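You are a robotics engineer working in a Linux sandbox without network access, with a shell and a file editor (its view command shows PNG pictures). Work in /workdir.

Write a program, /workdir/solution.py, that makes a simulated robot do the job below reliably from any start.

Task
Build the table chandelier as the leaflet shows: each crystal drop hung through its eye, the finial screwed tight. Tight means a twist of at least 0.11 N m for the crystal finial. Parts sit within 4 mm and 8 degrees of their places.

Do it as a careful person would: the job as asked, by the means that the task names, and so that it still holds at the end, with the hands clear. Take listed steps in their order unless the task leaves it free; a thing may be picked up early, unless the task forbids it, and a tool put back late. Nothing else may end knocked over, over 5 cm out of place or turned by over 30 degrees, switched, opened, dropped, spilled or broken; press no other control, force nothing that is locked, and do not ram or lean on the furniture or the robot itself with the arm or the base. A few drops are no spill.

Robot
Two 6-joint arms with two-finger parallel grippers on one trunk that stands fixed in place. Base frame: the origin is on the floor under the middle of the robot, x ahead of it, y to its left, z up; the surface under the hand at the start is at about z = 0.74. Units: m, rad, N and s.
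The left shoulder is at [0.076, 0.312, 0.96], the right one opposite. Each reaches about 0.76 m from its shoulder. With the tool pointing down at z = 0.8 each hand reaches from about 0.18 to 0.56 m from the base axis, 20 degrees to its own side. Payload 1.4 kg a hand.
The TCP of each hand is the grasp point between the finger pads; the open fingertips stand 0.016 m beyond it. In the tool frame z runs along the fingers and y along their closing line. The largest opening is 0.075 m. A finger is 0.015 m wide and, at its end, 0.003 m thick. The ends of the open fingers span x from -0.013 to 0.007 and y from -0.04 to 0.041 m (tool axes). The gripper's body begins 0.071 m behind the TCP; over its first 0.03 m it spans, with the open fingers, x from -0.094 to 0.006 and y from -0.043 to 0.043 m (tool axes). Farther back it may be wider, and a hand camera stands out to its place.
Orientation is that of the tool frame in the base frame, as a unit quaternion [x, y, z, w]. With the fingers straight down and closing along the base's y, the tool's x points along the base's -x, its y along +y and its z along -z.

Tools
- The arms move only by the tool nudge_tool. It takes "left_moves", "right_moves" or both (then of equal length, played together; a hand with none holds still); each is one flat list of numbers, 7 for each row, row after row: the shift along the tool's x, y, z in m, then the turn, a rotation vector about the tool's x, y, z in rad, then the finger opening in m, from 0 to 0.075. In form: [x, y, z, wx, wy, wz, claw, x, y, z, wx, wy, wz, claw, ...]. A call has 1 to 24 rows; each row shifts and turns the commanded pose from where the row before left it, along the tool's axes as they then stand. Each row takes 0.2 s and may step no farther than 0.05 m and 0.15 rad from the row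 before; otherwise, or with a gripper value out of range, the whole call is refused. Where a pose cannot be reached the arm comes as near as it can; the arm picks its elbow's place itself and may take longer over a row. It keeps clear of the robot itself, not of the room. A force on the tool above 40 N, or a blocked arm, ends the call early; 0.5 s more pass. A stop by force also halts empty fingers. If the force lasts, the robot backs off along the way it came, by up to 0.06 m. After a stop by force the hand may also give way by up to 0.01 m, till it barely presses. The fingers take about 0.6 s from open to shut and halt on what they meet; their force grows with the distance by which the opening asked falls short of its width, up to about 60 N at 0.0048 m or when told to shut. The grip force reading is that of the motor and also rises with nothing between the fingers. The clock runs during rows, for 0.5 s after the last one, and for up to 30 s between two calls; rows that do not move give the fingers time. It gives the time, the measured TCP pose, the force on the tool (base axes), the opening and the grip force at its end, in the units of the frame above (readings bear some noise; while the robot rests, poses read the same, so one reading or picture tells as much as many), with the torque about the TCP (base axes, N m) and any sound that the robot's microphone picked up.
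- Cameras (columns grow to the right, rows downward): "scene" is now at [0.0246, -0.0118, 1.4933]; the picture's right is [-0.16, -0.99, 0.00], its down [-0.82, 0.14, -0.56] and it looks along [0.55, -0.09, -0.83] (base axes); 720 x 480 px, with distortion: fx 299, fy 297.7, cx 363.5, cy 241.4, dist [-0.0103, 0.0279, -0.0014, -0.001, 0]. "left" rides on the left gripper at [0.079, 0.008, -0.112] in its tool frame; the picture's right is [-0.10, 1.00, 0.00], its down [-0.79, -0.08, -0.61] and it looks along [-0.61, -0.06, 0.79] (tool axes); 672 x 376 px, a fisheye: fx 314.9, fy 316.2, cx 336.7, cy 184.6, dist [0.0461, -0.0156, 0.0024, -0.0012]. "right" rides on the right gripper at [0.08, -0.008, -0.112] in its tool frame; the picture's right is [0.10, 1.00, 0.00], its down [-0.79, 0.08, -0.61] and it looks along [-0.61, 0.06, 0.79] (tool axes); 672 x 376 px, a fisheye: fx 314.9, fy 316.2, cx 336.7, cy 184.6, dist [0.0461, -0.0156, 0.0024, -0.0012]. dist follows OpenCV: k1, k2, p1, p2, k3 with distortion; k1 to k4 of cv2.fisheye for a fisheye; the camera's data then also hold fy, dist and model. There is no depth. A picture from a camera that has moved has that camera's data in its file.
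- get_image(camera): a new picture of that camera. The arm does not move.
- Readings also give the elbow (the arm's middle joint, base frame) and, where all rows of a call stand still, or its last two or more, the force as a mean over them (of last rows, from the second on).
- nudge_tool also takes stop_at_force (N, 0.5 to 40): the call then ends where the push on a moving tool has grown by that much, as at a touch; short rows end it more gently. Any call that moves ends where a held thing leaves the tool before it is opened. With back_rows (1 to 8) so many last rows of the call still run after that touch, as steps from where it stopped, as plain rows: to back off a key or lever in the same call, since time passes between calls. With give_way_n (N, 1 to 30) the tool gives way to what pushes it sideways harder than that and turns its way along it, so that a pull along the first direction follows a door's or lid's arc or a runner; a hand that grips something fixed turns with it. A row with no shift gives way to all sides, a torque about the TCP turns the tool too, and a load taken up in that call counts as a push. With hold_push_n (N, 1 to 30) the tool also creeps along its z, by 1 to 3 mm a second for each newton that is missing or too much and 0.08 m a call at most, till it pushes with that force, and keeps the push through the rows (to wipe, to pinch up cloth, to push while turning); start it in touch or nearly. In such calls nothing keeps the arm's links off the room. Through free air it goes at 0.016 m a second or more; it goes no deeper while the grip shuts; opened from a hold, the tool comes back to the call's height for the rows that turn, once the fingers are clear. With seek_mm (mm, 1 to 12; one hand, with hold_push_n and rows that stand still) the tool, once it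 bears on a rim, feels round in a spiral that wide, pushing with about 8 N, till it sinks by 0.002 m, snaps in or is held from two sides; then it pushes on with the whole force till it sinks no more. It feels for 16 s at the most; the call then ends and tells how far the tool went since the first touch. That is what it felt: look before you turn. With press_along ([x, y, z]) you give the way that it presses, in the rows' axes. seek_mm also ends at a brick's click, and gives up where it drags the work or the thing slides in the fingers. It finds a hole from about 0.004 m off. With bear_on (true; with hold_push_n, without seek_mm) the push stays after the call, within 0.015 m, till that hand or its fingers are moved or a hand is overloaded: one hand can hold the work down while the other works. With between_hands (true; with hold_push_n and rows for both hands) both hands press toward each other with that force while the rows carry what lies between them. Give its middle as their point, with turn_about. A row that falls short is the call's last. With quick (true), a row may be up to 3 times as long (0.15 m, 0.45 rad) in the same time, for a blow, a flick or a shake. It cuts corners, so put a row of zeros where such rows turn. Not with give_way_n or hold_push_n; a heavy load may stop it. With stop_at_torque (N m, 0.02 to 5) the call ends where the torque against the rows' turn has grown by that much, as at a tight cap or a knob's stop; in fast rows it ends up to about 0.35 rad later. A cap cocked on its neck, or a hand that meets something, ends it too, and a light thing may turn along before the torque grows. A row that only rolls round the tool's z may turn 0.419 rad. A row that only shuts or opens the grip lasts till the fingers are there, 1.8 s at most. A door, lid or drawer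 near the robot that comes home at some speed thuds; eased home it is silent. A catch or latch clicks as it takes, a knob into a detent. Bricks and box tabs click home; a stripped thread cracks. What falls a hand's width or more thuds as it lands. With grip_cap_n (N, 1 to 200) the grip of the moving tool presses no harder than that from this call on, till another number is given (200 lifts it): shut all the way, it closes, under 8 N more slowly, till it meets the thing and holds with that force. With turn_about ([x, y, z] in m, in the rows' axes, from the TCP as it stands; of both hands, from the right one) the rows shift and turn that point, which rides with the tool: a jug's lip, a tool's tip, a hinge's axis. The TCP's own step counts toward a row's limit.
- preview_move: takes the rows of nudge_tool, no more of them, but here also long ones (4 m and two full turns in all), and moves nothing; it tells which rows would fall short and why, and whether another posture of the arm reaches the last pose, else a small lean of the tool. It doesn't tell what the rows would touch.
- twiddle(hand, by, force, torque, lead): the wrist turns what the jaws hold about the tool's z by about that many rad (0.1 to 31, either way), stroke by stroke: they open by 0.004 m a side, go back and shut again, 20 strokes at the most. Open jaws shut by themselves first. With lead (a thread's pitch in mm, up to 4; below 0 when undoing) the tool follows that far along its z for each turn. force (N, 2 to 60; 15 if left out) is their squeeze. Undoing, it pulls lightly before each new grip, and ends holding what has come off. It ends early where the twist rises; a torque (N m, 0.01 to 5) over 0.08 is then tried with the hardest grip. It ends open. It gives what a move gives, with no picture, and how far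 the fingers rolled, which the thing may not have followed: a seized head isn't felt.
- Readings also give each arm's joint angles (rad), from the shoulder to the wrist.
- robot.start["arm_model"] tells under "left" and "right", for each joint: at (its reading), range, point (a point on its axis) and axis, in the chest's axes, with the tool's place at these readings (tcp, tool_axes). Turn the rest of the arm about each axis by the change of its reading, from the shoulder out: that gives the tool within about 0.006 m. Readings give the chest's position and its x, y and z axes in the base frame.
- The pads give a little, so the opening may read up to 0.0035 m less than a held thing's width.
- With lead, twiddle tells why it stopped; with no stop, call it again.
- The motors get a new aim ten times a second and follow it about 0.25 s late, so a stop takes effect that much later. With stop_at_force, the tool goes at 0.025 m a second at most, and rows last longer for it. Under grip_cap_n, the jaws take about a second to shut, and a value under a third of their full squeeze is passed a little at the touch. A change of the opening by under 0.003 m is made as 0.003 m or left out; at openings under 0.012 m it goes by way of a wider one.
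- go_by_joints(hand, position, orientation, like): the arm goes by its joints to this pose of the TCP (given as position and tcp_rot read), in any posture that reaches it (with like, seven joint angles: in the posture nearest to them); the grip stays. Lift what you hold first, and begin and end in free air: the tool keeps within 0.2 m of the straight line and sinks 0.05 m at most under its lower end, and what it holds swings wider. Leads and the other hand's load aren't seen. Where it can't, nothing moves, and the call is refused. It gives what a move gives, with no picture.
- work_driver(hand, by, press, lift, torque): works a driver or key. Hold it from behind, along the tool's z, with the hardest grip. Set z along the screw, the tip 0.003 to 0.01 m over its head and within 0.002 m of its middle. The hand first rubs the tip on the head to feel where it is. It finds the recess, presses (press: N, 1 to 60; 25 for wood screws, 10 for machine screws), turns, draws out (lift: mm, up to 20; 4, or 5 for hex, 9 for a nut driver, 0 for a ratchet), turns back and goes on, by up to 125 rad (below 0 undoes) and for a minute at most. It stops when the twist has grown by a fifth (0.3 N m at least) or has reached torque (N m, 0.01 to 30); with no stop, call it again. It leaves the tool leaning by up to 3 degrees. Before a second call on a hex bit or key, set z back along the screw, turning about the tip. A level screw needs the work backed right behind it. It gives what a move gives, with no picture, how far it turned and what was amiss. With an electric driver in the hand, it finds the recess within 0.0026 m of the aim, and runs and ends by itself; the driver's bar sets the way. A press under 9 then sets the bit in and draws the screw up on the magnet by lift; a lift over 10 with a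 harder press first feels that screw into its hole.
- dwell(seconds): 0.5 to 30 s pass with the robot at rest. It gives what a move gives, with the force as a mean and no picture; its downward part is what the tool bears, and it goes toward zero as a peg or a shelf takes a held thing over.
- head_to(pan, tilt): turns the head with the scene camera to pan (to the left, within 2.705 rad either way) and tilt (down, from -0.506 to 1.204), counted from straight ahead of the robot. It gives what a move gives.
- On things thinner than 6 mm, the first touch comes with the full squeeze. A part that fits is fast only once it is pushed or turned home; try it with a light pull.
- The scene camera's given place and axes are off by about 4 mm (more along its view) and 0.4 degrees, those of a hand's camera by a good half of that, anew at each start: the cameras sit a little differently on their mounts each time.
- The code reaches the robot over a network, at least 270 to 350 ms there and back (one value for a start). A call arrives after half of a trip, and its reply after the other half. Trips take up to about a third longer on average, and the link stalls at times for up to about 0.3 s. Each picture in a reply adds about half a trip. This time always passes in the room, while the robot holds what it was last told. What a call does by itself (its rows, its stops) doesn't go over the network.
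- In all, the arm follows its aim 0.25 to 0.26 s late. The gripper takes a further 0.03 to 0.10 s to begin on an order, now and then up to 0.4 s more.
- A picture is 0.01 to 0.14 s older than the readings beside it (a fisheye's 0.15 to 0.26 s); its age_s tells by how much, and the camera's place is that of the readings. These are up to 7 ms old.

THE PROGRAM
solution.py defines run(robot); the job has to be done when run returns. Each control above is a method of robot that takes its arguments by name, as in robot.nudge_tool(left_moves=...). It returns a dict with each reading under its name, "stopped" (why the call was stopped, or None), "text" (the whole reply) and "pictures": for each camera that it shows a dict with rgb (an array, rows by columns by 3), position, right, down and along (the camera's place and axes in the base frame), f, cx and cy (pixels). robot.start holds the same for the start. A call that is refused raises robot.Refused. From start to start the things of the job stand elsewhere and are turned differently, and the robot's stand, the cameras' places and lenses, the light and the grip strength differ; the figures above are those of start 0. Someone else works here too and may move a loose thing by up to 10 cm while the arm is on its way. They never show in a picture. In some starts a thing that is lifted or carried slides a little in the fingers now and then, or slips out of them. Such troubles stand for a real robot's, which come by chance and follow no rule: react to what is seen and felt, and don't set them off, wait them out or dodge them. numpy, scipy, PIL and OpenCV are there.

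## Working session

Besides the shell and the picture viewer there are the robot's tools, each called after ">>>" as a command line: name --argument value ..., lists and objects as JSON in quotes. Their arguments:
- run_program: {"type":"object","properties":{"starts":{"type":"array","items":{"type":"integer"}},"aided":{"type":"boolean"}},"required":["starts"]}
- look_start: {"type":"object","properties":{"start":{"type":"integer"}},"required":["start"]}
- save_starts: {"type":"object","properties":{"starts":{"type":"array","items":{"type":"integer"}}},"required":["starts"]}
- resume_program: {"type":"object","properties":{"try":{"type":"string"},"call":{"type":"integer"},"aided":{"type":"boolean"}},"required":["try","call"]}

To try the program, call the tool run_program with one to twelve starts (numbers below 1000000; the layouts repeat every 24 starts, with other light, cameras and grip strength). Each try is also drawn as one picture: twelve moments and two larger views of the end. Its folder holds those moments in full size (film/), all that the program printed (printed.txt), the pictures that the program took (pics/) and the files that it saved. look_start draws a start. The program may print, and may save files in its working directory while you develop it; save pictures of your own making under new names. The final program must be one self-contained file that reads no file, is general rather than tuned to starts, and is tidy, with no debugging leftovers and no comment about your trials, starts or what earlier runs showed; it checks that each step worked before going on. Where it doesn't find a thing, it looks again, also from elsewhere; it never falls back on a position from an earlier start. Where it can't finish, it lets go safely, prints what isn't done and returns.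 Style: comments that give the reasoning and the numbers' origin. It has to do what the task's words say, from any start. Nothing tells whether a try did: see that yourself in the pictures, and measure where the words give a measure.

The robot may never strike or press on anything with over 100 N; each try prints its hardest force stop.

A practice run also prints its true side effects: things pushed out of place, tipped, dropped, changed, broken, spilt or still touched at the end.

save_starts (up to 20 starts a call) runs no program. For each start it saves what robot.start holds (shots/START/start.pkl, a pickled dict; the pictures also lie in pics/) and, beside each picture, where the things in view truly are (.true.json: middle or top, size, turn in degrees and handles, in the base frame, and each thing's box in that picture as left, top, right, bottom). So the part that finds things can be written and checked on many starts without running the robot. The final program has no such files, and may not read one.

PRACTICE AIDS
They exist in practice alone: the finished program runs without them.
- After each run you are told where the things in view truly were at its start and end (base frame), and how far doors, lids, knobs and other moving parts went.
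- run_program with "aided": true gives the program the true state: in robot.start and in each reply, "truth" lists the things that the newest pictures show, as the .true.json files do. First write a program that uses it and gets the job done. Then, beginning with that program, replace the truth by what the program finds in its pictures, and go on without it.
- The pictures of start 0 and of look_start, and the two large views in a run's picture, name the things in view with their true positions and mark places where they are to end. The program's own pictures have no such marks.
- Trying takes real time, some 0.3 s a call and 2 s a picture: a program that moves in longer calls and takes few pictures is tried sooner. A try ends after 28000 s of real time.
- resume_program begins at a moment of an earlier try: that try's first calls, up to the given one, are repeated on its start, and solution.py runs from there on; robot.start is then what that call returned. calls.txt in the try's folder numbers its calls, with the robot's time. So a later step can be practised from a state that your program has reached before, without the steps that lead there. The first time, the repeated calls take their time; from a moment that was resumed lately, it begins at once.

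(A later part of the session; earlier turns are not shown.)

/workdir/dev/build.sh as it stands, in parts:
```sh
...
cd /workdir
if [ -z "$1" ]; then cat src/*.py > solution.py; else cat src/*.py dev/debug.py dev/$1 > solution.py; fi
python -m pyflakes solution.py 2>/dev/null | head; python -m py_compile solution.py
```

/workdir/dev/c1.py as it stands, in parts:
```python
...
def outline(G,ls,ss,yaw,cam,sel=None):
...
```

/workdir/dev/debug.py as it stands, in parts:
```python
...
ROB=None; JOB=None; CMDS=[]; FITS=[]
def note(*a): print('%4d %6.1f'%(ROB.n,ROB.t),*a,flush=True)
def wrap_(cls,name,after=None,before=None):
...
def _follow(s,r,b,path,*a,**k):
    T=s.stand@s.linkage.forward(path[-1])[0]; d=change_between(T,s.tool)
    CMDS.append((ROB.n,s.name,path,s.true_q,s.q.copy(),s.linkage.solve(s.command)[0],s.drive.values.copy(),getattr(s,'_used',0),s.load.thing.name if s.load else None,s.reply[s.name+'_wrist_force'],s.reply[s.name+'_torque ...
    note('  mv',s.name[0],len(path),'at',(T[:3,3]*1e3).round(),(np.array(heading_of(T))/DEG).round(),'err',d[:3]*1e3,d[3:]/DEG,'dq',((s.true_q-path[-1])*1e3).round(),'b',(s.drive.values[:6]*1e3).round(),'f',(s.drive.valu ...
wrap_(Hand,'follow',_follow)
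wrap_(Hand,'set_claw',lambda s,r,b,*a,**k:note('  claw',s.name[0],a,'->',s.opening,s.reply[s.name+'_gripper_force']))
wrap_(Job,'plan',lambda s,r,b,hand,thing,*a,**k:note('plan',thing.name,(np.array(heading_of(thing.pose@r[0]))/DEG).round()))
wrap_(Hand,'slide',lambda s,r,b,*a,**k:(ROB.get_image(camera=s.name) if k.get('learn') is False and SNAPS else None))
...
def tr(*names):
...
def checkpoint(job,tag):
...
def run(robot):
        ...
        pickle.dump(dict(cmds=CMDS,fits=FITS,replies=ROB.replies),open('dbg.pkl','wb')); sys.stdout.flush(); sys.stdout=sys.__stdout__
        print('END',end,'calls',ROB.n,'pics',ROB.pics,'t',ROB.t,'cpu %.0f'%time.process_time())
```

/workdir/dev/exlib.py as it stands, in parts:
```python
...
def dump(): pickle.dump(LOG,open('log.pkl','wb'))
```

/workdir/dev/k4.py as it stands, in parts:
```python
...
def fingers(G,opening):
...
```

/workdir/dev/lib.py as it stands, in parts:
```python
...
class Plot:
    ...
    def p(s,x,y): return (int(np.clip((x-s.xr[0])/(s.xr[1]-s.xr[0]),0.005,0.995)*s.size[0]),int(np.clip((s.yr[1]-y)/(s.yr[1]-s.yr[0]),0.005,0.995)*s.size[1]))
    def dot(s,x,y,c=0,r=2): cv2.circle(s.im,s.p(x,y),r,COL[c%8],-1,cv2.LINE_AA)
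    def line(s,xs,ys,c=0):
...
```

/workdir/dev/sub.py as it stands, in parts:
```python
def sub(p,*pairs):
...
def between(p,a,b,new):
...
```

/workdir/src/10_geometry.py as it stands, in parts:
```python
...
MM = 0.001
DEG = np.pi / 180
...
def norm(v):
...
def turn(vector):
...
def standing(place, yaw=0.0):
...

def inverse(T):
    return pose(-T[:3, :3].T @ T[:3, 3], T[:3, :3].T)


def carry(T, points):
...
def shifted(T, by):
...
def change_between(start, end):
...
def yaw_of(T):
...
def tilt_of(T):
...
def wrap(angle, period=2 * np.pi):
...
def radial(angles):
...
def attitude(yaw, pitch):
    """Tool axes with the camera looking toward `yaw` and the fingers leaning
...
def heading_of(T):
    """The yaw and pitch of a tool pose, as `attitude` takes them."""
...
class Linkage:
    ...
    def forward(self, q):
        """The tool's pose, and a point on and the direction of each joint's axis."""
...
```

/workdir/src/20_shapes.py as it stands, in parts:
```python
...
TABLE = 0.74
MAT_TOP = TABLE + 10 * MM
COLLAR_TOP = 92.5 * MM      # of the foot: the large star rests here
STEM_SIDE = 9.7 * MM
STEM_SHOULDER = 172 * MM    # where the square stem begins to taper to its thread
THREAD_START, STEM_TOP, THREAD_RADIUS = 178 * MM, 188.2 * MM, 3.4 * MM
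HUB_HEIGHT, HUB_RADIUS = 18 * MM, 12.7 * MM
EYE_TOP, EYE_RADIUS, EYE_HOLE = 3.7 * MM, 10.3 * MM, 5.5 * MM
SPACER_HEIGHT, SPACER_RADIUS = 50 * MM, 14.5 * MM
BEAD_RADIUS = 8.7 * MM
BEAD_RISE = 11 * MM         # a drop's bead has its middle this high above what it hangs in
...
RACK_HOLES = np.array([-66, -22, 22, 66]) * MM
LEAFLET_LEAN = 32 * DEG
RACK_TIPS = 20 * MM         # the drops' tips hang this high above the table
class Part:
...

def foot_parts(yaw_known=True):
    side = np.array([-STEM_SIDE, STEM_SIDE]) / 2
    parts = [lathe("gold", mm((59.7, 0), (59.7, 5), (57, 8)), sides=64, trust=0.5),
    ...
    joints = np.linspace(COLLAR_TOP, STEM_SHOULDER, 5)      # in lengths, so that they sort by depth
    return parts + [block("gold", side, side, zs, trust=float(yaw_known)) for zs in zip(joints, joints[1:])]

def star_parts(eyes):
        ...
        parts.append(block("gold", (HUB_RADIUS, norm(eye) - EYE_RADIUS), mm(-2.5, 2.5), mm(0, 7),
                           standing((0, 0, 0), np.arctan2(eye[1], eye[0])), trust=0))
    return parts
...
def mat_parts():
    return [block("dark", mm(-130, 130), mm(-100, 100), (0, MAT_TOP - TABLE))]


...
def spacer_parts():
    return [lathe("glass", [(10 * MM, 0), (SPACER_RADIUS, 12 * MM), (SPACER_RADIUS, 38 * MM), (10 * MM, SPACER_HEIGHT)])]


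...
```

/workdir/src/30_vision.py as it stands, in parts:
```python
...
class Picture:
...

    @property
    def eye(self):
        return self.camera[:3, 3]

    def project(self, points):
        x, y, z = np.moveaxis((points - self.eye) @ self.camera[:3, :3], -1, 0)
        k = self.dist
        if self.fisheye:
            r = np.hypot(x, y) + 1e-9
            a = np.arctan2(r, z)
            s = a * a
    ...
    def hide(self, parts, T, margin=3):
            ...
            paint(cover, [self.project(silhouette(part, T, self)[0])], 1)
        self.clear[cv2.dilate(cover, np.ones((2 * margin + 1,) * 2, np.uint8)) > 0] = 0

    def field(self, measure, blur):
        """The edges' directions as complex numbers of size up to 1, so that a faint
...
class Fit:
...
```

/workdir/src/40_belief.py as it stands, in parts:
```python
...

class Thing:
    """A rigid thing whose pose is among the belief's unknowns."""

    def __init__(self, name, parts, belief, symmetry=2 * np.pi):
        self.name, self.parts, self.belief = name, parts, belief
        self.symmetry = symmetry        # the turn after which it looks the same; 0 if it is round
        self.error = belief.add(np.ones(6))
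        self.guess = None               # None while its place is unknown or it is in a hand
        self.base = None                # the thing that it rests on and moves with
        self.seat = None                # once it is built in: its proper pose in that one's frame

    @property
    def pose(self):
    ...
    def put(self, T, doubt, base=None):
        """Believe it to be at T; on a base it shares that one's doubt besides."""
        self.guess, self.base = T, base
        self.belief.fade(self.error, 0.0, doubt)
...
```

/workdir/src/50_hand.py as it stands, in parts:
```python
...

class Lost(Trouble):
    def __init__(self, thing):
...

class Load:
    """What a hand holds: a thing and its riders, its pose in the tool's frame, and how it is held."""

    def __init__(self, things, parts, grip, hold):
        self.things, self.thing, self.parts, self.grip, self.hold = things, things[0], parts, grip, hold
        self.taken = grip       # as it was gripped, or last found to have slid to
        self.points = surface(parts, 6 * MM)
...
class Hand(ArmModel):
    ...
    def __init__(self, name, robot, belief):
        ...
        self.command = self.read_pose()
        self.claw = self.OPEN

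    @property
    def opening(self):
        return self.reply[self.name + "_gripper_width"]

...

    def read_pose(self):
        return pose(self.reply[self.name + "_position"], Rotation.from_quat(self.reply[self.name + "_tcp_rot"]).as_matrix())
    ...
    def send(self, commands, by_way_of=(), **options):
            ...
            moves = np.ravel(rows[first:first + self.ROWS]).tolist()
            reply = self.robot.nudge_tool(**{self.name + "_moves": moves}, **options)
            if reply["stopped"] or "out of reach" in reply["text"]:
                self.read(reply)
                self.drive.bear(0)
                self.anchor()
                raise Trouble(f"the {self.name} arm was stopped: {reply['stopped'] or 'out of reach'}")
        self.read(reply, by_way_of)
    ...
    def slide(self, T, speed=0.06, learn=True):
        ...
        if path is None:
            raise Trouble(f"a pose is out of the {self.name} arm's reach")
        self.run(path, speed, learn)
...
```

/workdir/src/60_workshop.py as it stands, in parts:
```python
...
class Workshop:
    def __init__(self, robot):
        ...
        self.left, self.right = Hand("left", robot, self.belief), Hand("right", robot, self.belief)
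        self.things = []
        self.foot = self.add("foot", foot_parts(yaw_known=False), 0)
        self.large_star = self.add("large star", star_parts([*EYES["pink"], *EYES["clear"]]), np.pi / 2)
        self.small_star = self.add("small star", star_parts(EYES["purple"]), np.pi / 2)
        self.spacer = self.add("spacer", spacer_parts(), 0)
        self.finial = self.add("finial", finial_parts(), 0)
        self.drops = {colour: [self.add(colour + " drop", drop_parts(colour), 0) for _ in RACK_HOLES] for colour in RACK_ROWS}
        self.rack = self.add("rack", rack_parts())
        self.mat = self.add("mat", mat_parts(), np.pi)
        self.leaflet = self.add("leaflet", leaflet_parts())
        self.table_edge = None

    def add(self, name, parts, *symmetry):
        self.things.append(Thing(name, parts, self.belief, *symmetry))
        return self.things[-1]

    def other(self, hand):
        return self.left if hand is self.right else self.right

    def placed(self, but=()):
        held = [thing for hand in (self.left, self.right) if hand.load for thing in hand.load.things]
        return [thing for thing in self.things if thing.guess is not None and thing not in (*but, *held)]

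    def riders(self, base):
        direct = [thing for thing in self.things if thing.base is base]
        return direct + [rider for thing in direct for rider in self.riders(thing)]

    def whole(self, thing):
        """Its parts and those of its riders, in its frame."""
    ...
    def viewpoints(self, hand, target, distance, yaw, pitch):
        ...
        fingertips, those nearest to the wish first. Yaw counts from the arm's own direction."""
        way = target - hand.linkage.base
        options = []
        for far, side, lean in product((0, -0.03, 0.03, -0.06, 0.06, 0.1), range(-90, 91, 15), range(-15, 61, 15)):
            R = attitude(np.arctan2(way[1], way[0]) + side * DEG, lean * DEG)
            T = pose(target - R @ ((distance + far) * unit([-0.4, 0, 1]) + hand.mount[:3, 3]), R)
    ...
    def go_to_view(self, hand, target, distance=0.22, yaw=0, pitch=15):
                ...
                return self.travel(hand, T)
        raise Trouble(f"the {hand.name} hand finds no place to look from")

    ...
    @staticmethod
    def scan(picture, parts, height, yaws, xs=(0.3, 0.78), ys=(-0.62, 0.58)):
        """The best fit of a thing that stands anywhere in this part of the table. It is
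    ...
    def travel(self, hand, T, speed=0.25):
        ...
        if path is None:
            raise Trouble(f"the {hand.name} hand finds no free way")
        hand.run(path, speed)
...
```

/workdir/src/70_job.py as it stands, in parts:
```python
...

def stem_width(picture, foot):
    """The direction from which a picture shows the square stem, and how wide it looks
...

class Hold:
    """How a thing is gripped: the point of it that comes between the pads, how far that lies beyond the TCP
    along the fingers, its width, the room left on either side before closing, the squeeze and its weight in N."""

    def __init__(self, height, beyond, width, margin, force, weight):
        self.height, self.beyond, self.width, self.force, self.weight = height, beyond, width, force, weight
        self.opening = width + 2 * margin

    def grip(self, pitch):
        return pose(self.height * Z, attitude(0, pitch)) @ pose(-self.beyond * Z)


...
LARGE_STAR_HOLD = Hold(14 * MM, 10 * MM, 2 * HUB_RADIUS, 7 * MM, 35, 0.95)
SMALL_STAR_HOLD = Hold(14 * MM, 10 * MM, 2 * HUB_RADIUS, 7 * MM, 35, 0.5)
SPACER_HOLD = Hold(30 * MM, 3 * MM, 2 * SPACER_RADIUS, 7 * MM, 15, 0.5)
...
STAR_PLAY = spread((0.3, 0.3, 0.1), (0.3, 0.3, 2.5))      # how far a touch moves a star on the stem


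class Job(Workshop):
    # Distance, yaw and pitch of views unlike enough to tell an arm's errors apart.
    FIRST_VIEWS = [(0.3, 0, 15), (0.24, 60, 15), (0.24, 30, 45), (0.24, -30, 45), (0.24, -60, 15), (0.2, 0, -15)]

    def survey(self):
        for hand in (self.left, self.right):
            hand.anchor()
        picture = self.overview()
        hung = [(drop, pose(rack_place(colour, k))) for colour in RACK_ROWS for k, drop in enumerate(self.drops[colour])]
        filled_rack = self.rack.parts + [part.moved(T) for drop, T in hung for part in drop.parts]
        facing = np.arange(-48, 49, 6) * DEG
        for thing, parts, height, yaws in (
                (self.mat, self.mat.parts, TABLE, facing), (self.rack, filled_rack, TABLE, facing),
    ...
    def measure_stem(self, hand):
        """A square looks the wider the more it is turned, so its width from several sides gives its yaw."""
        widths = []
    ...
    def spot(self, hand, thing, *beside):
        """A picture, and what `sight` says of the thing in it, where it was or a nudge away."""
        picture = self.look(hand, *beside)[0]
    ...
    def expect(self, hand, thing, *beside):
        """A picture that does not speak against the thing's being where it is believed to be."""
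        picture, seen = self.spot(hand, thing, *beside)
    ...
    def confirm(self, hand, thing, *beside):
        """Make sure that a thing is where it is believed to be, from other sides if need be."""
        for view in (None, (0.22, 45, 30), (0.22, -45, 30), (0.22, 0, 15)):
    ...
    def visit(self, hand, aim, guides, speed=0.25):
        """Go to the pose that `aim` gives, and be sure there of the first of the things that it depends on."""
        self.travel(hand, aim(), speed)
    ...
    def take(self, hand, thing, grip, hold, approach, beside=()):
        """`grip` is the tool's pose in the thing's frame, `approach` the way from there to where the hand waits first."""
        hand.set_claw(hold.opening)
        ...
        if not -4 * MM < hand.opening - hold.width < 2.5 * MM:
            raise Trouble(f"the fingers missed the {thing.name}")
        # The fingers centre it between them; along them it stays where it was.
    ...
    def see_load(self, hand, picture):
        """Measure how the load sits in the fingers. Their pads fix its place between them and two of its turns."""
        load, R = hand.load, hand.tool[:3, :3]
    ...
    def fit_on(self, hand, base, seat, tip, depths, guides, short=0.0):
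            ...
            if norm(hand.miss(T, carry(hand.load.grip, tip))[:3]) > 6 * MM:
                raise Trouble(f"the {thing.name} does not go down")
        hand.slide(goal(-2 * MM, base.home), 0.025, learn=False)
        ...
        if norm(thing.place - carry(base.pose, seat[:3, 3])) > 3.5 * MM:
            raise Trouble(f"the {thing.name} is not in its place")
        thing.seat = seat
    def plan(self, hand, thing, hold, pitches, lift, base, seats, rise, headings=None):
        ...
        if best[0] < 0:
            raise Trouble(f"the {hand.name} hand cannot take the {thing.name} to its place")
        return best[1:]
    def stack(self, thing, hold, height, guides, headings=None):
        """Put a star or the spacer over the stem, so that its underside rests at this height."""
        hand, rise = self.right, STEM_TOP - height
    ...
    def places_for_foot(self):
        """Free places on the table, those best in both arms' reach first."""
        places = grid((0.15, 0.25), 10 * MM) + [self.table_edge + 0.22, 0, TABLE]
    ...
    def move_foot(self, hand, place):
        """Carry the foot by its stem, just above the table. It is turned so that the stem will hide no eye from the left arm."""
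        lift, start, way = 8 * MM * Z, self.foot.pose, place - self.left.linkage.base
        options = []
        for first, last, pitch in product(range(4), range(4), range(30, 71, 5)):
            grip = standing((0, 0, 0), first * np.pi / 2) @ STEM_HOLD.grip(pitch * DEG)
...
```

```bash
cd /workdir; cp -r src /tmp/src_ctx5; cat > /tmp/e.py <<'E'
exec(open('dev/sub.py').read())
sub('src/10_geometry.py','''def inverse(T):''','''def spin(yaw):
    return pose(R=turn(yaw * Z))


def inverse(T):''')
sub('src/20_shapes.py',
'''standing((0, 0, 0), np.arctan2(eye[1], eye[0]))''','''spin(np.arctan2(eye[1], eye[0]))''',
'''    return [block("dark", mm(-130, 130), mm(-100, 100), (0, MAT_TOP - TABLE))]
''','''    return [block("dark", mm(-130, 130), mm(-100, 100), (0, MAT_TOP - TABLE)),
            *(lathe("wood", mm((4, 0), (4, 9)), peg, sides=8, trust=0) for peg in PEGS.values())]
''',
'''LEAFLET_LEAN =''','''PEGS = {"large star": (0.055, 0.02, 0.01), "small star": (-0.075, 0.038, 0.01),     # in the mat's frame
        "spacer": (-0.035, -0.07, 0.01), "finial": (-0.1, -0.07, 0.01)}
LEAFLET_LEAN =''',
'''    return [lathe("glass", [(10 * MM, 0), (SPACER_RADIUS, 12 * MM), (SPACER_RADIUS, 38 * MM), (10 * MM, SPACER_HEIGHT)])]
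''','''    """About its middle."""
    half = [(10 * MM, SPACER_HEIGHT / 2), (SPACER_RADIUS, 13 * MM)]
    return [lathe("glass", half + [(r, -z) for r, z in half])]
''')
sub('src/30_vision.py',
'''np.uint8)) > 0] = 0
''','''np.uint8)) > 0] = 0
        self.fields = {}
''')
between('src/40_belief.py','class Thing:','    @property\n    def pose','''class Thing:
    """A rigid thing whose pose is among the belief's unknowns."""

    def __init__(self, name, parts, belief, symmetry=2 * np.pi, hold=None):
        self.name, self.parts, self.belief, self.hold = name, parts, belief, hold
        self.symmetry = symmetry        # the turn after which it looks the same; 0 if it is round
        self.guess, self.error = np.eye(4), belief.add(np.full(6, 0.01))
        self.lost = True                # it has to be looked for; until then it keeps its last pose
        self.base = None                # the thing that it rests on and moves with
        self.seat = None                # once it is built in: its proper pose in that one's frame

''')
sub('src/40_belief.py',
'''    @property
    def home(self):''','''    @property
    def lies(self):
        return tilt_of(self.pose) > 30 * DEG

    @property
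    def root(self):
        return self if self.base is None else self.base.root

    @property
    def home(self):''',
'''self.guess, self.base = T, base''','''self.guess, self.base, self.lost = T, base, False''')
sub('src/50_hand.py',
'''class Load:
    """What a hand holds: a thing and its riders, its pose in the tool's frame, and how it is held."""

    def __init__(self, things, parts, grip, hold):
        self.things, self.thing, self.parts, self.grip, self.hold = things, things[0], parts, grip, hold
''','''class Hold:
    """How a thing is gripped: the point of it that comes between the pads, how far that lies beyond the TCP
    along the fingers, its width, the room left on either side before closing, the squeeze and its weight in N."""

    def __init__(self, height, beyond, width, margin, force, weight):
        self.height, self.beyond, self.width, self.force, self.weight = height, beyond, width, force, weight
        self.opening = width + 2 * margin

    def grip(self, pitch):
        """The tool's pose in the thing's frame."""
        return pose(self.height * Z, attitude(0, pitch)) @ pose(-self.beyond * Z)

    def fits(self, opening):
        """The pads give by up to 3.5 mm."""
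        return -4 * MM < opening - self.width < 2.5 * MM


STEM_HOLD = Hold(0.145, 3 * MM, STEM_SIDE, 8 * MM, 200, 7.2)
LARGE_STAR_HOLD = Hold(14 * MM, 10 * MM, 2 * HUB_RADIUS, 7 * MM, 35, 0.95)
SMALL_STAR_HOLD = Hold(14 * MM, 10 * MM, 2 * HUB_RADIUS, 7 * MM, 35, 0.5)
SPACER_HOLD = Hold(3 * MM, 7 * MM, 2 * SPACER_RADIUS, 7 * MM, 25, 0.45)
FINIAL_HOLD = Hold(0, 7 * MM, 2 * FINIAL_RADIUS, 8 * MM, 25, 0.4)
BEAD_HOLD = Hold(0, 11 * MM, 2 * BEAD_RADIUS, 6 * MM, 45, 0.15)      # firmly, or the bead rolls between the pads


class Load:
    """What a hand holds: a thing and its riders, and its pose in the tool's frame."""

    def __init__(self, things, parts, grip):
        self.things, self.thing, self.parts, self.grip = things, things[0], parts, grip
        self.weight = sum(thing.hold.weight for thing in things)
''',
'''        self.claw = self.OPEN

''','''        self.claw = self.OPEN
        self.calibrated = False
        self.safe_height = 0.0      # while it works in a tight place: how far it has to rise to be free

''',
'''    def read_pose(self):''','''    def bearing(self, place):
        """The direction in which the arm points to reach a place."""
        return np.arctan2(*(place - self.linkage.base)[1::-1])

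    def read_pose(self):''',
'''            reply = self.robot.nudge_tool(**{self.name + "_moves": moves}, **options)
            if reply["stopped"] or "out of reach" in reply["text"]:
                self.read(reply)
                self.drive.bear(0)
                self.anchor()
                raise''','''            reply = self.robot.nudge_tool(**{self.name + "_moves": moves}, **options)
            if reply["stopped"] or "out of reach" in reply["text"]:
                self.read(reply)
                raise''')
between('src/60_workshop.py','        self.things = []','    def riders(','''        self.things = []
        self.foot = self.add("foot", foot_parts(with_stem=False), 0, STEM_HOLD)
        self.large_star = self.add("large star", star_parts([*EYES["pink"], *EYES["clear"]]), np.pi / 2, LARGE_STAR_HOLD)
        self.small_star = self.add("small star", star_parts(EYES["purple"]), np.pi / 2, SMALL_STAR_HOLD)
        self.spacer = self.add("spacer", spacer_parts(), 0, SPACER_HOLD)
        self.finial = self.add("finial", finial_parts(), 0, FINIAL_HOLD)
        self.rack = self.add("rack", rack_parts())
        self.mat = self.add("mat", mat_parts())
        self.leaflet = self.add("leaflet", leaflet_parts())
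        self.drops = {colour: [] for colour in RACK_ROWS}
        for colour, hole in product(RACK_ROWS, range(4)):
            drop = self.add(colour + " drop", drop_parts(colour), 0, BEAD_HOLD)
            drop.put(pose(rack_place(colour, hole)), np.zeros((6, 6)), self.rack)
            self.drops[colour].append(drop)
        self.table_edge = None

    def add(self, name, parts, *more):
        self.things.append(Thing(name, parts, self.belief, *more))
        return self.things[-1]

    def other(self, hand):
        return self.left if hand is self.right else self.right

    def placed(self, but=()):
        held = [thing for hand in (self.left, self.right) if hand.load for thing in hand.load.things]
        return [thing for thing in self.things if thing not in (*but, *held)]

''')
sub('src/60_workshop.py',
'''        way = target - hand.linkage.base
        options = []
''','''        options = []
''',
'''attitude(np.arctan2(way[1], way[0]) + side * DEG''','''attitude(hand.bearing(target) + side * DEG''',
'''xs=(0.3, 0.78)''','''xs=(0.28, 0.78)''')
sub('src/20_shapes.py','''def foot_parts(yaw_known=True):
''','''def foot_parts(with_stem=True):
    """The square stem counts only while its yaw is known and the spacer's glass doesn't distort it."""
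''','float(yaw_known)','float(with_stem)')
s=open('src/70_job.py').read()
i=s.index('def stem_width'); j=s.index('class Hold:')
open('/tmp/stem_width.txt','w').write(s[i:j])
E
python /tmp/e.py; rm src/70_job.py
{ cat <<'E'


# ---------------------------------------------------------------------------
# Finding things: the large ones roughly with the scene camera, and all of them
# exactly with the camera of the hand that is to work on them.
# ---------------------------------------------------------------------------

E
cat /tmp/stem_width.txt
cat <<'E'
def attitudes(step, tilts):
    """Turns of a round thing that stands, or lies in any direction with its axis at one of these tilts."""
    return [np.eye(3)] + [turn(yaw * DEG * Z) @ turn(tilt * DEG * Y) for yaw in range(0, 360, step) for tilt in tilts]


def joint_search(pictures, parts, poses, shifts, blur, keep=1):
    """As `search`, but in several pictures at once."""
    scores = np.array([sum(Outline(picture, parts, T).scores(picture, T, shifts, blur, 60) for picture in pictures)
                       for T in poses])
    which, scores, best = scores.argmax(0), scores.max(0), []
    for _ in range(keep):
        k = scores.argmax()
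        best.append(shifted(poses[which[k]], shifts[k]))
        scores[norm(shifts - shifts[k]) < 10 * MM] = -np.inf
    return best


def volume(reach, heights, step):
    return np.vstack([grid(reach, step) + z * Z for z in np.arange(heights[0], heights[1] + step / 2, step)])


class Seeker(Workshop):
    # Distance, yaw and pitch of views unlike enough to tell an arm's errors apart.
    FIRST_VIEWS = [(0.3, 0, 15), (0.24, 60, 15), (0.24, 30, 45), (0.24, -30, 45), (0.24, -60, 15), (0.2, 0, -15)]
    SIDE_VIEWS = [(0.22, 45, 30), (0.22, -45, 30), (0.2, 0, 15)]

    def survey(self):
        """Find the large things that are lost or have gone from their places, and return the scene's picture."""
        picture, first = self.overview(), self.table_edge is None
        facing, quarter = np.arange(-48, 49, 6) * DEG, np.arange(-40, 50, 10) * DEG
        for thing, yaws, height, more in (
                (self.mat, facing, TABLE, {}), (self.rack, facing, TABLE, {}),
                (self.leaflet, np.arange(-28, 29, 4) * DEG, TABLE, {"xs": (0.58, 0.9)}),
                (self.foot, yaw_of(self.foot.pose) + quarter if self.riders(self.foot) else [0], TABLE, {}),
                (self.large_star, quarter, MAT_TOP, {}), (self.small_star, quarter, MAT_TOP, {})):
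            if thing.base or thing not in self.placed():
                continue
            parts = self.whole(thing)
            share = 0 if thing.lost else locate(picture, parts, thing.pose, on_table(5, 2)).share
            if share < GOOD_SHARE:
                fit = self.scan(picture, parts, height, yaws, **more)
                if thing.lost or fit.share > max(GOOD_SHARE, share + 0.2):
                    self.found(thing, fit.pose)
            if thing.hold:
                picture.hide(parts, thing.pose)
        if first:
            self.spacer.put(self.mat.pose @ pose(PEGS["spacer"] + SPACER_HEIGHT / 2 * Z), on_table(5, 1))
            self.finial.guess = self.mat.pose @ pose(PEGS["finial"] + SLEEVE_END * Z)
            nearest = min(carry(thing.pose, thing.parts[0].points)[:, 0].min() for thing in (self.mat, self.rack, self.foot))
            self.table_edge = self.front_edge(picture, self.foot.place[1], max(nearest, self.foot.place[0] - 0.16) - 15 * MM)
        return picture

    def found(self, thing, T):
        """The scene camera shows it at T, which is good to some 7 mm."""
        doubt = on_table(7, 3)
        if thing in (self.large_star, self.small_star) and not self.on_mat(T[:3, 3], HUB_RADIUS):
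            T, doubt = shifted(T, (TABLE - MAT_TOP) * Z), spread((7, 7, 4), 4)      # it may lean on something
        self.relocate(thing, T, doubt)
        if thing is self.foot:
            self.foot_ready = False

    def on_mat(self, places, margin):
        return (np.abs(carry(inverse(self.mat.pose), places)[..., :2]) < self.mat.parts[0].half[:2] - margin).all(-1)

    def engage(self, hand):
        """Clear the other arm out of this one's way; before its first work, learn its errors."""
        self.park(self.other(hand))
        if hand.calibrated:
            return
        if hand is self.right:
            target = (self.large_star.place + self.small_star.place) / 2
            things = [self.large_star, self.small_star, self.mat, self.spacer, self.foot]
        else:
            target, things = self.rack.place + 0.06 * Z, [self.rack, self.foot, *self.riders(self.foot)[:1]]
        for k, view in enumerate(self.FIRST_VIEWS):
            self.go_to_view(hand, target, *view)
            if k < 2:
                self.see_fingers(hand)
            if things[0] not in self.look(hand, *things)[1] and k == 0:
                raise Lost(things[0])
        hand.calibrated = True

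    def spot(self, hand, thing, *beside):
        """A picture, and what `sight` says of the thing in it, where it was or a nudge away."""
        picture = self.look(hand, *beside)[0]
        seen = self.sight(hand, picture, thing)
        if seen is False:
            self.shake(thing, on_table(3, 4))
            seen = bool(self.sight(hand, picture, thing))
        return picture, seen

    def expect(self, hand, thing, *beside):
        """A picture that does not speak against the thing's being where it is believed to be."""
        picture, seen = self.spot(hand, thing, *beside)
        if seen is False:
            raise Lost(thing)
        return picture

    def confirm(self, hand, thing, *beside):
        """Make sure that a thing is where it is believed to be, from other sides if need be."""
        for view in (None, *self.SIDE_VIEWS):
            if view:
                self.go_to_view(hand, thing.place, *view)
            if self.spot(hand, thing, *beside)[1]:
                return
        raise Lost(thing)

    def examine(self, hand, thing, *beside):
        """Look at a thing from three sides, which tells its distance as well as its direction."""
        seen = []
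        for view in self.SIDE_VIEWS:
            self.go_to_view(hand, thing.place, *view)
            seen.append(self.spot(hand, thing, *beside)[1])
        if not any(seen):
            raise Lost(thing)

    def visit(self, hand, aim, guides, speed=0.25):
        """Go to the pose that `aim` gives, and be sure there of the first of the things that it depends on."""
        self.travel(hand, aim(), speed)
        self.confirm(hand, *guides)
        if hand.off(aim()) > 15 * MM:
            self.travel(hand, aim(), speed)
            self.look(hand, *guides)

    def measure_stem(self, hand):
        """A square looks the wider the more it is turned, so its width from several sides gives its yaw."""
        self.foot.parts, widths = foot_parts(with_stem=False), []
        for yaw in (30, 15, 0, -15, -30, -45):
            self.go_to_view(hand, self.foot.place + 0.12 * Z, 0.19, yaw, 45)
            widths.append(stem_width(self.expect(hand, self.foot), self.foot.pose))
        widths = [width for width in widths if width]
        if len(widths) < 3:
            raise Trouble("the stem does not show well enough")
        sides, widths = np.transpose(widths)
        yaws = np.arange(0, 90, 0.5) * DEG
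        misses = widths - STEM_SIDE * (np.abs(np.cos(sides - yaws[:, None])) + np.abs(np.sin(sides - yaws[:, None])))
        # Blur widens all of them alike, by a little.
        yaw = yaws[np.argmin(np.abs(misses - np.clip(np.median(misses, 1), -0.3 * MM, 0.3 * MM)[:, None]).sum(1))]
        self.foot.guess = pose(self.foot.guess[:3, 3], turn((yaw - self.belief.values[self.foot.error[5]]) * Z))
        self.foot.parts, self.foot.symmetry = foot_parts(), np.pi / 2

    def find(self, hand, thing, scene):
        """Look for a small thing where the scene's picture shows something like it, then all round its last place."""
        self.engage(hand)
        for other in self.placed([thing]):
            if other.hold:
                scene.hide(other.parts, other.pose, 4)
        last = np.r_[thing.place[:2], TABLE + 18 * MM]
        shifts = grid(0.16, 2 * MM)
        shifts = shifts[last[0] + shifts[:, 0] > self.table_edge + 25 * MM]
        glimpses = [T[:3, 3] for _, T in search(scene, thing.parts[:1], [pose(last)], shifts, 2 * MM, 2, 0.05)]
        tiles = [last + shift for shift in sorted(grid(0.19, 0.09), key=norm) if last[0] + shift[0] > self.table_edge]
        for place in glimpses + tiles:
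            if self.study(hand, thing, place):
                return
        raise Trouble(f"the {thing.name} is nowhere to be seen")

    def study(self, hand, thing, place):
        """Whether a small round thing stands or lies within 55 mm of a place. Glass shows
        so faintly that only what three pictures from different sides agree on is believed."""
        pictures = []
        for yaw in (50, 0, -50):
            try:
                self.go_to_view(hand, place, 0.21, yaw, 15)
            except NoWay:
                return False
            pictures.append(self.look(hand, self.mat if hand is self.right else self.rack)[0])
            for other in self.placed([thing]):
                if other.symmetry == 0 and other is not self.foot:
                    pictures[-1].hide(other.parts[:1], other.pose)
        share, T = self.best_match(pictures, thing.parts, place)
        if share >= good_share(thing.parts):
            upright = tilt_of(T) < 25 * DEG
            thing.put(pose(T[:3, 3]) if upright else T, spread(1.5, 0.5 if upright else 4))
        return not thing.lost

    @staticmethod
    def best_match(pictures, parts, place):
        """The pose near a place that these pictures bear out best, and the middle one of their shares.
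        The first part is looked for first; if it is a ball, no attitudes need be tried for that."""
        poses = [pose(place, R) for R in (attitudes(20, [90]) if parts[0].form != "ball" else [np.eye(3)])]
        matches = []
        for T in joint_search(pictures, parts[:1], poses, volume(55 * MM, mm(-10, 20), 2.5 * MM), 2.5, keep=3):
            poses = [pose(T[:3, 3], R) for R in attitudes(12, [65, 78, 90])]
            T, doubt = joint_search(pictures, parts, poses, volume(1.6 * MM, mm(-1.5, 1.5), 1.5 * MM), 1.5)[0], spread(1.5, 6)
            for picture in pictures:
                fit = Fit(picture, parts, T, doubt)
                T, doubt = fit.pose, fit.doubt + spread(0.4, 0.5)
            fits = [Fit(picture, parts, T, spread(0.7, 1), reaches=(2.5, 1.5)) for picture in pictures]
            matches.append((np.median([fit.count / max(len(fit.outline.points), 1) for fit in fits]), T))
        return max(matches, key=lambda match: match[0])
E
} > src/70_seeker.py
cat > src/75_handler.py <<'E'


# ---------------------------------------------------------------------------
# Taking things and putting them in place.
# ---------------------------------------------------------------------------

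STAR_PLAY = spread((0.3, 0.3, 0.1), (0.3, 0.3, 2.5))      # how far a touch moves a star on the stem
LIFT = 35 * MM


class Fitting:
    """How a thing is built in: the thing that it goes on, and its possible poses in that one's frame;
    the point of it that has to find the way in; its heights over the seat at the entrance and at the later
    checks; the things that show the way; the tool's pitches in degrees, the handiest first; and by how much
    the hand aims short, because a long load swings forward as the arm starts down."""

    def __init__(self, base, seats, tip, depths, guides, pitches, short=0.0):
        self.base, self.seats, self.tip, self.depths = base, seats, tip, depths
        self.guides, self.pitches, self.short = guides, pitches, short
        self.rise = depths[0] + 25 * MM

    @property
    def targets(self):
        return [self.base.pose @ seat for seat in self.seats]


def resting(thing, R, place):
    """The pose in which a thing, turned by R, rests on something level at this place."""
    return pose(place - min(carry(part.at, part.points) @ R[2] for part in thing.parts for part in [part]).min() * Z, R)


class Handler(Seeker):
    def ease(self, hand, poses, thing):
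        """1 if these tool poses are well within reach and 10 mm clear of all but the thing; 0 or less if they won't do."""
        solved = [hand.solve(T) for T in poses]
        room = min(room for _, room in solved) - 0.06
        if room < 0:
            return room - 1
        gap = self.clearances(hand, [q for q, _ in solved], thing.hold.opening, [thing], False).min()
        return min(1, room / 0.25, gap / (10 * MM))

    def best_turn(self, hand, thing, poses, grip, rise):
        """Of these poses of a thing, each in all the turns in which it looks the same, the one that serves best for
        a grip and the way straight up from there, and how well it does. The hand had best point the way of its arm
        and close along a level line."""
        options = []
        for T, yaw in product(poses, np.arange(0, 2 * np.pi, thing.symmetry or 10 * DEG)):
            tool = T @ spin(yaw) @ grip
            awkward = 0.15 * abs(wrap(heading_of(tool)[0] - hand.bearing(T[:3, 3]))) + 1.5 * abs(tool[2, 1])
            options.append((awkward, T @ spin(yaw), tool))
        best = -np.inf, poses[0]
        for awkward, T, tool in sorted(options, key=lambda option: option[0]):
            if 1 - awkward > best[0] and tool[2, 2] < 0:
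                ease = self.ease(hand, [shifted(tool, height * Z) for height in (5 * MM, 0.4 * rise, rise)], thing)
                best = max(best, (ease - awkward, T), key=lambda option: option[0])
        return best

    def plan(self, hand, thing, pitches, lift, targets, rise):
        """The grip that serves best both where the thing is and at one of the targets; None if none will do."""
        best = 0, None
        for rank, pitch in enumerate(pitches):
            for heading in np.arange(0, thing.symmetry or 1e-3, 30 * DEG):
                grip = spin(heading) @ thing.hold.grip(pitch * DEG)
                here, start = self.best_turn(hand, thing, [thing.pose], grip, lift)
                if here - 0.03 * rank > best[0]:
                    score = min(here, self.best_turn(hand, thing, targets, grip, rise)[0]) - 0.03 * rank
                    best = max(best, (score, inverse(thing.pose) @ start @ grip), key=lambda option: option[0])
            if best[0] > 0.87 - 0.03 * rank:
                break
        return best[1]

    def free_places(self, hand, radius):
        """Some places on the table or the mat where a thing of this radius is clear of all others, handiest first."""
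        places = grid((0.15, 0.5), 10 * MM) + [self.table_edge + 0.18 + radius, 0, TABLE]
        places = places[(places[:, 1] > self.mat.place[1] - 0.12) & (places[:, 1] < self.rack.place[1] + 0.12)]
        on_mat = self.on_mat(places, radius)
        places[on_mat, 2], gaps = MAT_TOP, np.full(len(places), 3 * radius)
        for thing, height in product(self.placed(), (5 * MM, 0.1)):
            local = carry(inverse(thing.pose), places + height * Z)
            for part in thing.parts:
                gaps = np.minimum(gaps, np.where(on_mat & (part is self.mat.parts[0]), np.inf, part.distance(local)))
        places, gaps, chosen = places[gaps > radius], gaps[gaps > radius], []
        for place in places[np.argsort(np.abs(norm((places - hand.linkage.base)[:, :2]) - 0.37) - gaps)]:
            if len(chosen) < 6 and all(norm(place - other) > 0.05 for other in chosen):
                chosen.append(place)
        if not chosen:
            raise Trouble("there is no free place on the table")
        return chosen

    def grasp(self, hand, thing):
        hand.set_claw(0, thing.hold.force)
        if not thing.hold.fits(hand.opening):
            raise Trouble(f"the fingers missed the {thing.name}")

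    def take(self, hand, thing, grip, approach=45 * MM * Z):
        """`grip` is the tool's pose in the thing's frame, `approach` the way from there to where the hand waits first."""
        hand.set_claw(thing.hold.opening)
        self.visit(hand, lambda: shifted(thing.pose @ grip, approach), [thing, *filter(None, [thing.base])])
        hand.settle(shifted(thing.pose @ grip, approach), 2.5 * MM)
        hand.safe_height = (thing.pose @ grip)[2, 3] + 60 * MM
        hand.slide(thing.pose @ grip)
        self.look(hand, thing)
        hand.settle(thing.pose @ grip, 1 * MM)
        self.grasp(hand, thing)
        # The fingers centre it between them; along them it stays where it was.
        off = (inverse(hand.tool) @ thing.pose @ grip)[:3, 3]
        hand.load = Load([thing, *self.riders(thing)], self.whole(thing), pose(off * [1, 0, 1]) @ inverse(grip))
        hand.drive.bear(hand.load.weight)

    def pick_up(self, hand, thing, pitches, targets, rise, lift=LIFT):
        """Take a thing so that it can go to one of the targets. If it lies awkwardly, it is first laid down anew."""
        grip = self.plan(hand, thing, pitches, lift, targets, rise)
        if grip is None and thing.lies:
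            self.lay_anew(hand, thing)
            grip = self.plan(hand, thing, pitches, lift, targets, rise)
        if grip is None:
            raise Trouble(f"the {hand.name} hand cannot take the {thing.name} to its place")
        self.lift(hand, thing, grip, lift)

    def lift(self, hand, thing, grip, by):
        self.take(hand, thing, grip)
        thing.base, hand.safe_height = None, hand.tool[2, 3] + by
        if thing.hold is BEAD_HOLD:
            hand.load.parts = thing.parts = drop_parts(thing.name.split()[0], alone=True)
        hand.slide(shifted(hand.tool, by * Z), 0.025)
        hand.safe_height = 0.0
        self.see_load(hand, self.look(hand)[0])

    def see_load(self, hand, picture):
        """Measure how the load sits in the fingers. Their pads fix its place between them and two of its turns."""
        load, R = hand.load, hand.tool[:3, :3]
        others = [(other.parts, other.pose) for other in self.placed((self.mat, self.leaflet))]
        fit = locate(picture, load.parts, hand.tool @ load.taken, turned_doubt(spread((1, 0.5, 1), (1, 2, 1)), R), others)
        if fit.share >= good_share(load.parts):
            load.grip = inverse(hand.tool) @ fit.pose

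    def let_go(self, hand, away=45 * MM * Z):
        hand.drive.bear(0)
        hand.rest()
        hand.set_claw(hand.load.thing.hold.opening)
        hand.load = None
        hand.slide(shifted(hand.tool, away))
        hand.safe_height = 0.0

    def set_down(self, hand, targets):
        """Put the load on the table, in that one of these poses which suits the hand best."""
        thing = hand.load.thing
        T = self.best_turn(hand, thing, targets, inverse(hand.load.grip), LIFT)[1]
        self.travel(hand, shifted(T @ inverse(hand.load.grip), 25 * MM * Z), 0.15)
        self.see_load(hand, self.look(hand, self.mat)[0])
        goal = T @ inverse(hand.load.grip)
        hand.safe_height = goal[2, 3] + LIFT
        hand.settle(shifted(goal, 6 * MM * Z), 1 * MM)
        hand.slide(shifted(goal, -2 * MM * Z), 0.01, learn=False)
        thing.put(pose(np.r_[hand.held[:2, 3], T[2, 3]], T[:3, :3]), on_table(2, 4) if tilt_of(T) < 0.1 else spread(2, 4))
        self.let_go(hand)

    def lay_anew(self, hand, thing):
        """Turn a lying thing so that it can be gripped with the fingers at 50 degrees to its axis."""
        lying = [resting(thing, turn(yaw * DEG * Z) @ thing.pose[:3, :3], place)
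                 for place in self.free_places(hand, 0.04) for yaw in range(0, 360, 30)]
        rated = [(self.best_turn(hand, thing, [T], thing.hold.grip(50 * DEG), LIFT)[0], T) for T in lying]
        targets = [T for score, T in rated if score > 0.7 * max(score for score, _ in rated) > 0]
        pitches = [sign * pitch for pitch in (80, 95, 65, 110, 50, 125) for sign in (1, -1)]
        grip = self.plan(hand, thing, pitches, LIFT, targets, LIFT) if targets else None
        if grip is None:
            raise Trouble(f"the {hand.name} hand cannot get at the {thing.name}")
        self.lift(hand, thing, grip, LIFT)
        self.set_down(hand, targets)
        self.examine(hand, thing)

    def stand_up(self, hand, thing):
        """The hand cannot tip a lying thing up and also reach the stem with it, so it is stood on the table first."""
        targets = [resting(thing, np.eye(3), place) for place in self.free_places(hand, 0.025)]
        if not hand.load:
            self.pick_up(hand, thing, (50, -30, 45, -25, 55, -35, 60, -20), targets, LIFT)
        self.set_down(hand, targets)
        self.confirm(hand, thing)

    def install(self, hand, thing, fitting):
        """Bring a thing over its seat, lower it slowly, let go, and see that it sits there."""
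        base, guides, (entrance, *further) = fitting.base, fitting.guides, fitting.depths
        if not hand.load:
            self.pick_up(hand, thing, fitting.pitches, fitting.targets, fitting.rise, entrance + 15 * MM if thing.base else LIFT)
        seat = inverse(base.pose) @ self.best_turn(hand, thing, fitting.targets, inverse(hand.load.grip), fitting.rise)[1]

        def goal(height):
            """Once the load is in, it takes its base along to the middle of that one's play."""
            T = (base.pose if height > 0 else base.home) @ seat @ inverse(hand.load.grip)
            return shifted(T, height * Z - (height > 0) * fitting.short * radial(heading_of(T)[0]))

        def tip():
            return carry(hand.load.grip, fitting.tip)

        self.visit(hand, lambda: goal(fitting.rise), guides, 0.15)
        hand.safe_height = goal(fitting.rise)[2, 3]
        hand.settle(goal(entrance + 9 * MM), 1.5 * MM, tip(), upright=0.3)
        self.see_load(hand, self.expect(hand, *guides))
        hand.settle(goal(entrance + 5 * MM), 0.8 * MM, tip(), upright=0.3)
        for height in (*further, -2 * MM):
            hand.slide(goal(height), 0.025 if height <= 0 < further[0] else 0.01, learn=False)
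            # The arm gives way by 5 mm for each newton, so this shows a part that has met a rim.
            if height >= 0 and norm(hand.miss(goal(height), tip())[:3]) > 6 * MM:
                if base.base:
                    self.shake(base, STAR_PLAY)
                raise Trouble(f"the {thing.name} does not go down")
        if base.base:
            self.shake(base, STAR_PLAY)
        if thing.hold is BEAD_HOLD:
            thing.parts = drop_parts(thing.name.split()[0])
        thing.put(base.pose @ seat, spread((0.6, 0.6, 0.4), (0.7, 0.7, 3)), base)
        self.let_go(hand)
        self.confirm(hand, thing, *guides)
        if norm(thing.place - carry(base.pose, seat[:3, 3])) > 3.5 * MM:
            raise Trouble(f"the {thing.name} is not in its place")
        thing.seat = seat
E
cat > src/80_job.py <<'E'


# ---------------------------------------------------------------------------
# The job, step by step as in the leaflet.
# ---------------------------------------------------------------------------

SPACER_BOTTOM = COLLAR_TOP + HUB_HEIGHT
SMALL_STAR_BOTTOM = SPACER_BOTTOM + SPACER_HEIGHT
FINIAL_HOME = SMALL_STAR_BOTTOM + HUB_HEIGHT + SLEEVE_END       # the middle of its ball, over the foot's underside
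THREAD_TRAVEL, THREAD_PITCH = 6.5 * MM, 1.25 * MM
# The task asks for 0.11 N m. The wrist's reading scatters by 0.04, and at about
# 0.25 the foot turns on the table, which keeps the thread from being overdone.
TIGHT = 0.17


class Job(Handler):
    ATTEMPTS = 8

    def __init__(self, robot):
        super().__init__(robot)
        self.foot_ready = self.tight = False

    def places_for_foot(self):
        """Free places on the table, those best in both arms' reach first."""
        places = grid((0.15, 0.25), 10 * MM) + [self.table_edge + 0.22, 0, TABLE]
        free = np.ones(len(places), bool)
        for thing in self.placed([self.foot, *self.riders(self.foot), *self.riders(self.rack)]):
            # The foot has to be clear of the mat, and the large star with a hand at it of all else.
            room = 0.072 if thing is self.mat or thing.place[2] > TABLE + 5 * MM and self.on_mat(thing.place, 0) else 0.115
            free &= thing.parts[0].distance(carry(inverse(thing.pose), places)) > room
        places = places[free]
        if not len(places):
            raise Trouble("there is no free place for the foot")
        strain = [norm((places - hand.linkage.base)[:, :2]) / reach for hand, reach in ((self.right, 0.42), (self.left, 0.48))]
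        return places[np.argsort(np.max(strain, axis=0))]

    def tend_foot(self):
        """Know the foot's pose, and have it where both arms reach all of the chandelier."""
        far = norm((self.foot.place - self.right.linkage.base)[:2]) - norm((self.foot.place - self.left.linkage.base)[:2])
        hand = self.left if self.right.load or far > 0.15 and not self.left.load else self.right
        self.engage(hand)
        if self.large_star.base is self.foot:
            self.examine(hand, self.large_star, self.foot)
        else:
            self.measure_stem(hand)
        place = self.places_for_foot()[0]
        if norm((self.foot.place - place)[:2]) > 25 * MM and self.spacer.base is None:
            self.move_foot(hand, place)
        self.foot_ready = True

    def move_foot(self, hand, place):
        """Carry the foot by its stem, just above the table. It is turned so that the stem will hide no eye from the left arm."""
        foot, start, options = self.foot, self.foot.pose, []
        for first, last, pitch in product(range(4), range(4), range(30, 71, 5)):
            grip = spin(first * np.pi / 2) @ STEM_HOLD.grip(pitch * DEG)
            goal = standing(place, self.left.bearing(place) + 18 * DEG + last * np.pi / 2)
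            back = -0.05 * (start @ grip)[:3, 2]
            poses = [shifted(start @ grip, 0.02 * Z), shifted(start @ grip, back), goal @ grip]
            swing = abs(wrap(yaw_of(goal) - yaw_of(start)))
            options.append((self.ease(hand, poses, foot) - 0.01 * abs(pitch - 45) - 0.25 * swing, grip, back, goal))
        _, grip, back, goal = max(options, key=lambda option: option[0])
        self.take(hand, foot, grip, back)
        start = foot.pose
        for lift in mm(10, 25, 45, 80):
            path = hand.line(shifted(start @ grip, lift * Z), shifted(goal @ grip, lift * Z))
            if path is not None and self.clearances(hand, path).min() > 4 * MM:
                break
        else:
            raise Trouble("there is no free way for the foot")
        hand.slide(shifted(start @ grip, lift * Z), 0.01)
        hand.settle(shifted(start @ grip, lift * Z), 2 * MM)
        hand.slide(shifted(goal @ grip, lift * Z))
        hand.settle(shifted(goal @ grip, lift * Z), 2 * MM)
        hand.slide(shifted(goal @ grip, -2 * MM * Z), 0.01, learn=False)
        self.release_foot(hand)
        self.confirm(hand, foot)

    def release_foot(self, hand):
        """Without the lead for its weight, the arm lets the foot sink onto the table."""
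        hand.drive.bear(0)
        hand.rest()
        self.relocate(self.foot, standing(np.r_[hand.held[:2, 3], TABLE], yaw_of(hand.held)), on_table(3, 1.5))
        self.let_go(hand, -0.05 * hand.tool[:3, 2])

    def stack(self, hand, thing, bottom, tip):
        """Put a star or the spacer over the stem, so that its underside rests at this height."""
        if thing.lies and not hand.load:
            self.stand_up(hand, thing)
        depths = np.array([STEM_TOP, THREAD_START, STEM_SHOULDER - 8 * MM, bottom]) - bottom
        guides = [self.foot] if thing is self.large_star else [self.large_star, self.foot]
        self.install(hand, thing, Fitting(self.foot, [pose((bottom - tip) * Z)], tip * Z, depths, guides, (20, 30, 35, 40, 45, 50)))
        if thing is self.spacer:
            self.foot.parts = foot_parts(with_stem=False)

    def hang(self, hand, drop, colour, star):
        if not any(other.seat is not None for other in self.riders(star)):
            self.examine(hand, star, self.foot)
        taken = [other.seat[:3, 3] for other in self.drops[colour] if other.seat is not None]
        places = [eye + (EYE_TOP + BEAD_RISE) * Z for eye in EYES[colour]]
        seats = [pose(place) for place in places if all(norm(place - other) > 10 * MM for other in taken)]
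        depth = DROP_REACH[colour] - BEAD_RISE
        self.install(hand, drop, Fitting(star, seats, -DROP_REACH[colour] * Z, [depth, depth - 11 * MM, 0], [star, self.foot],
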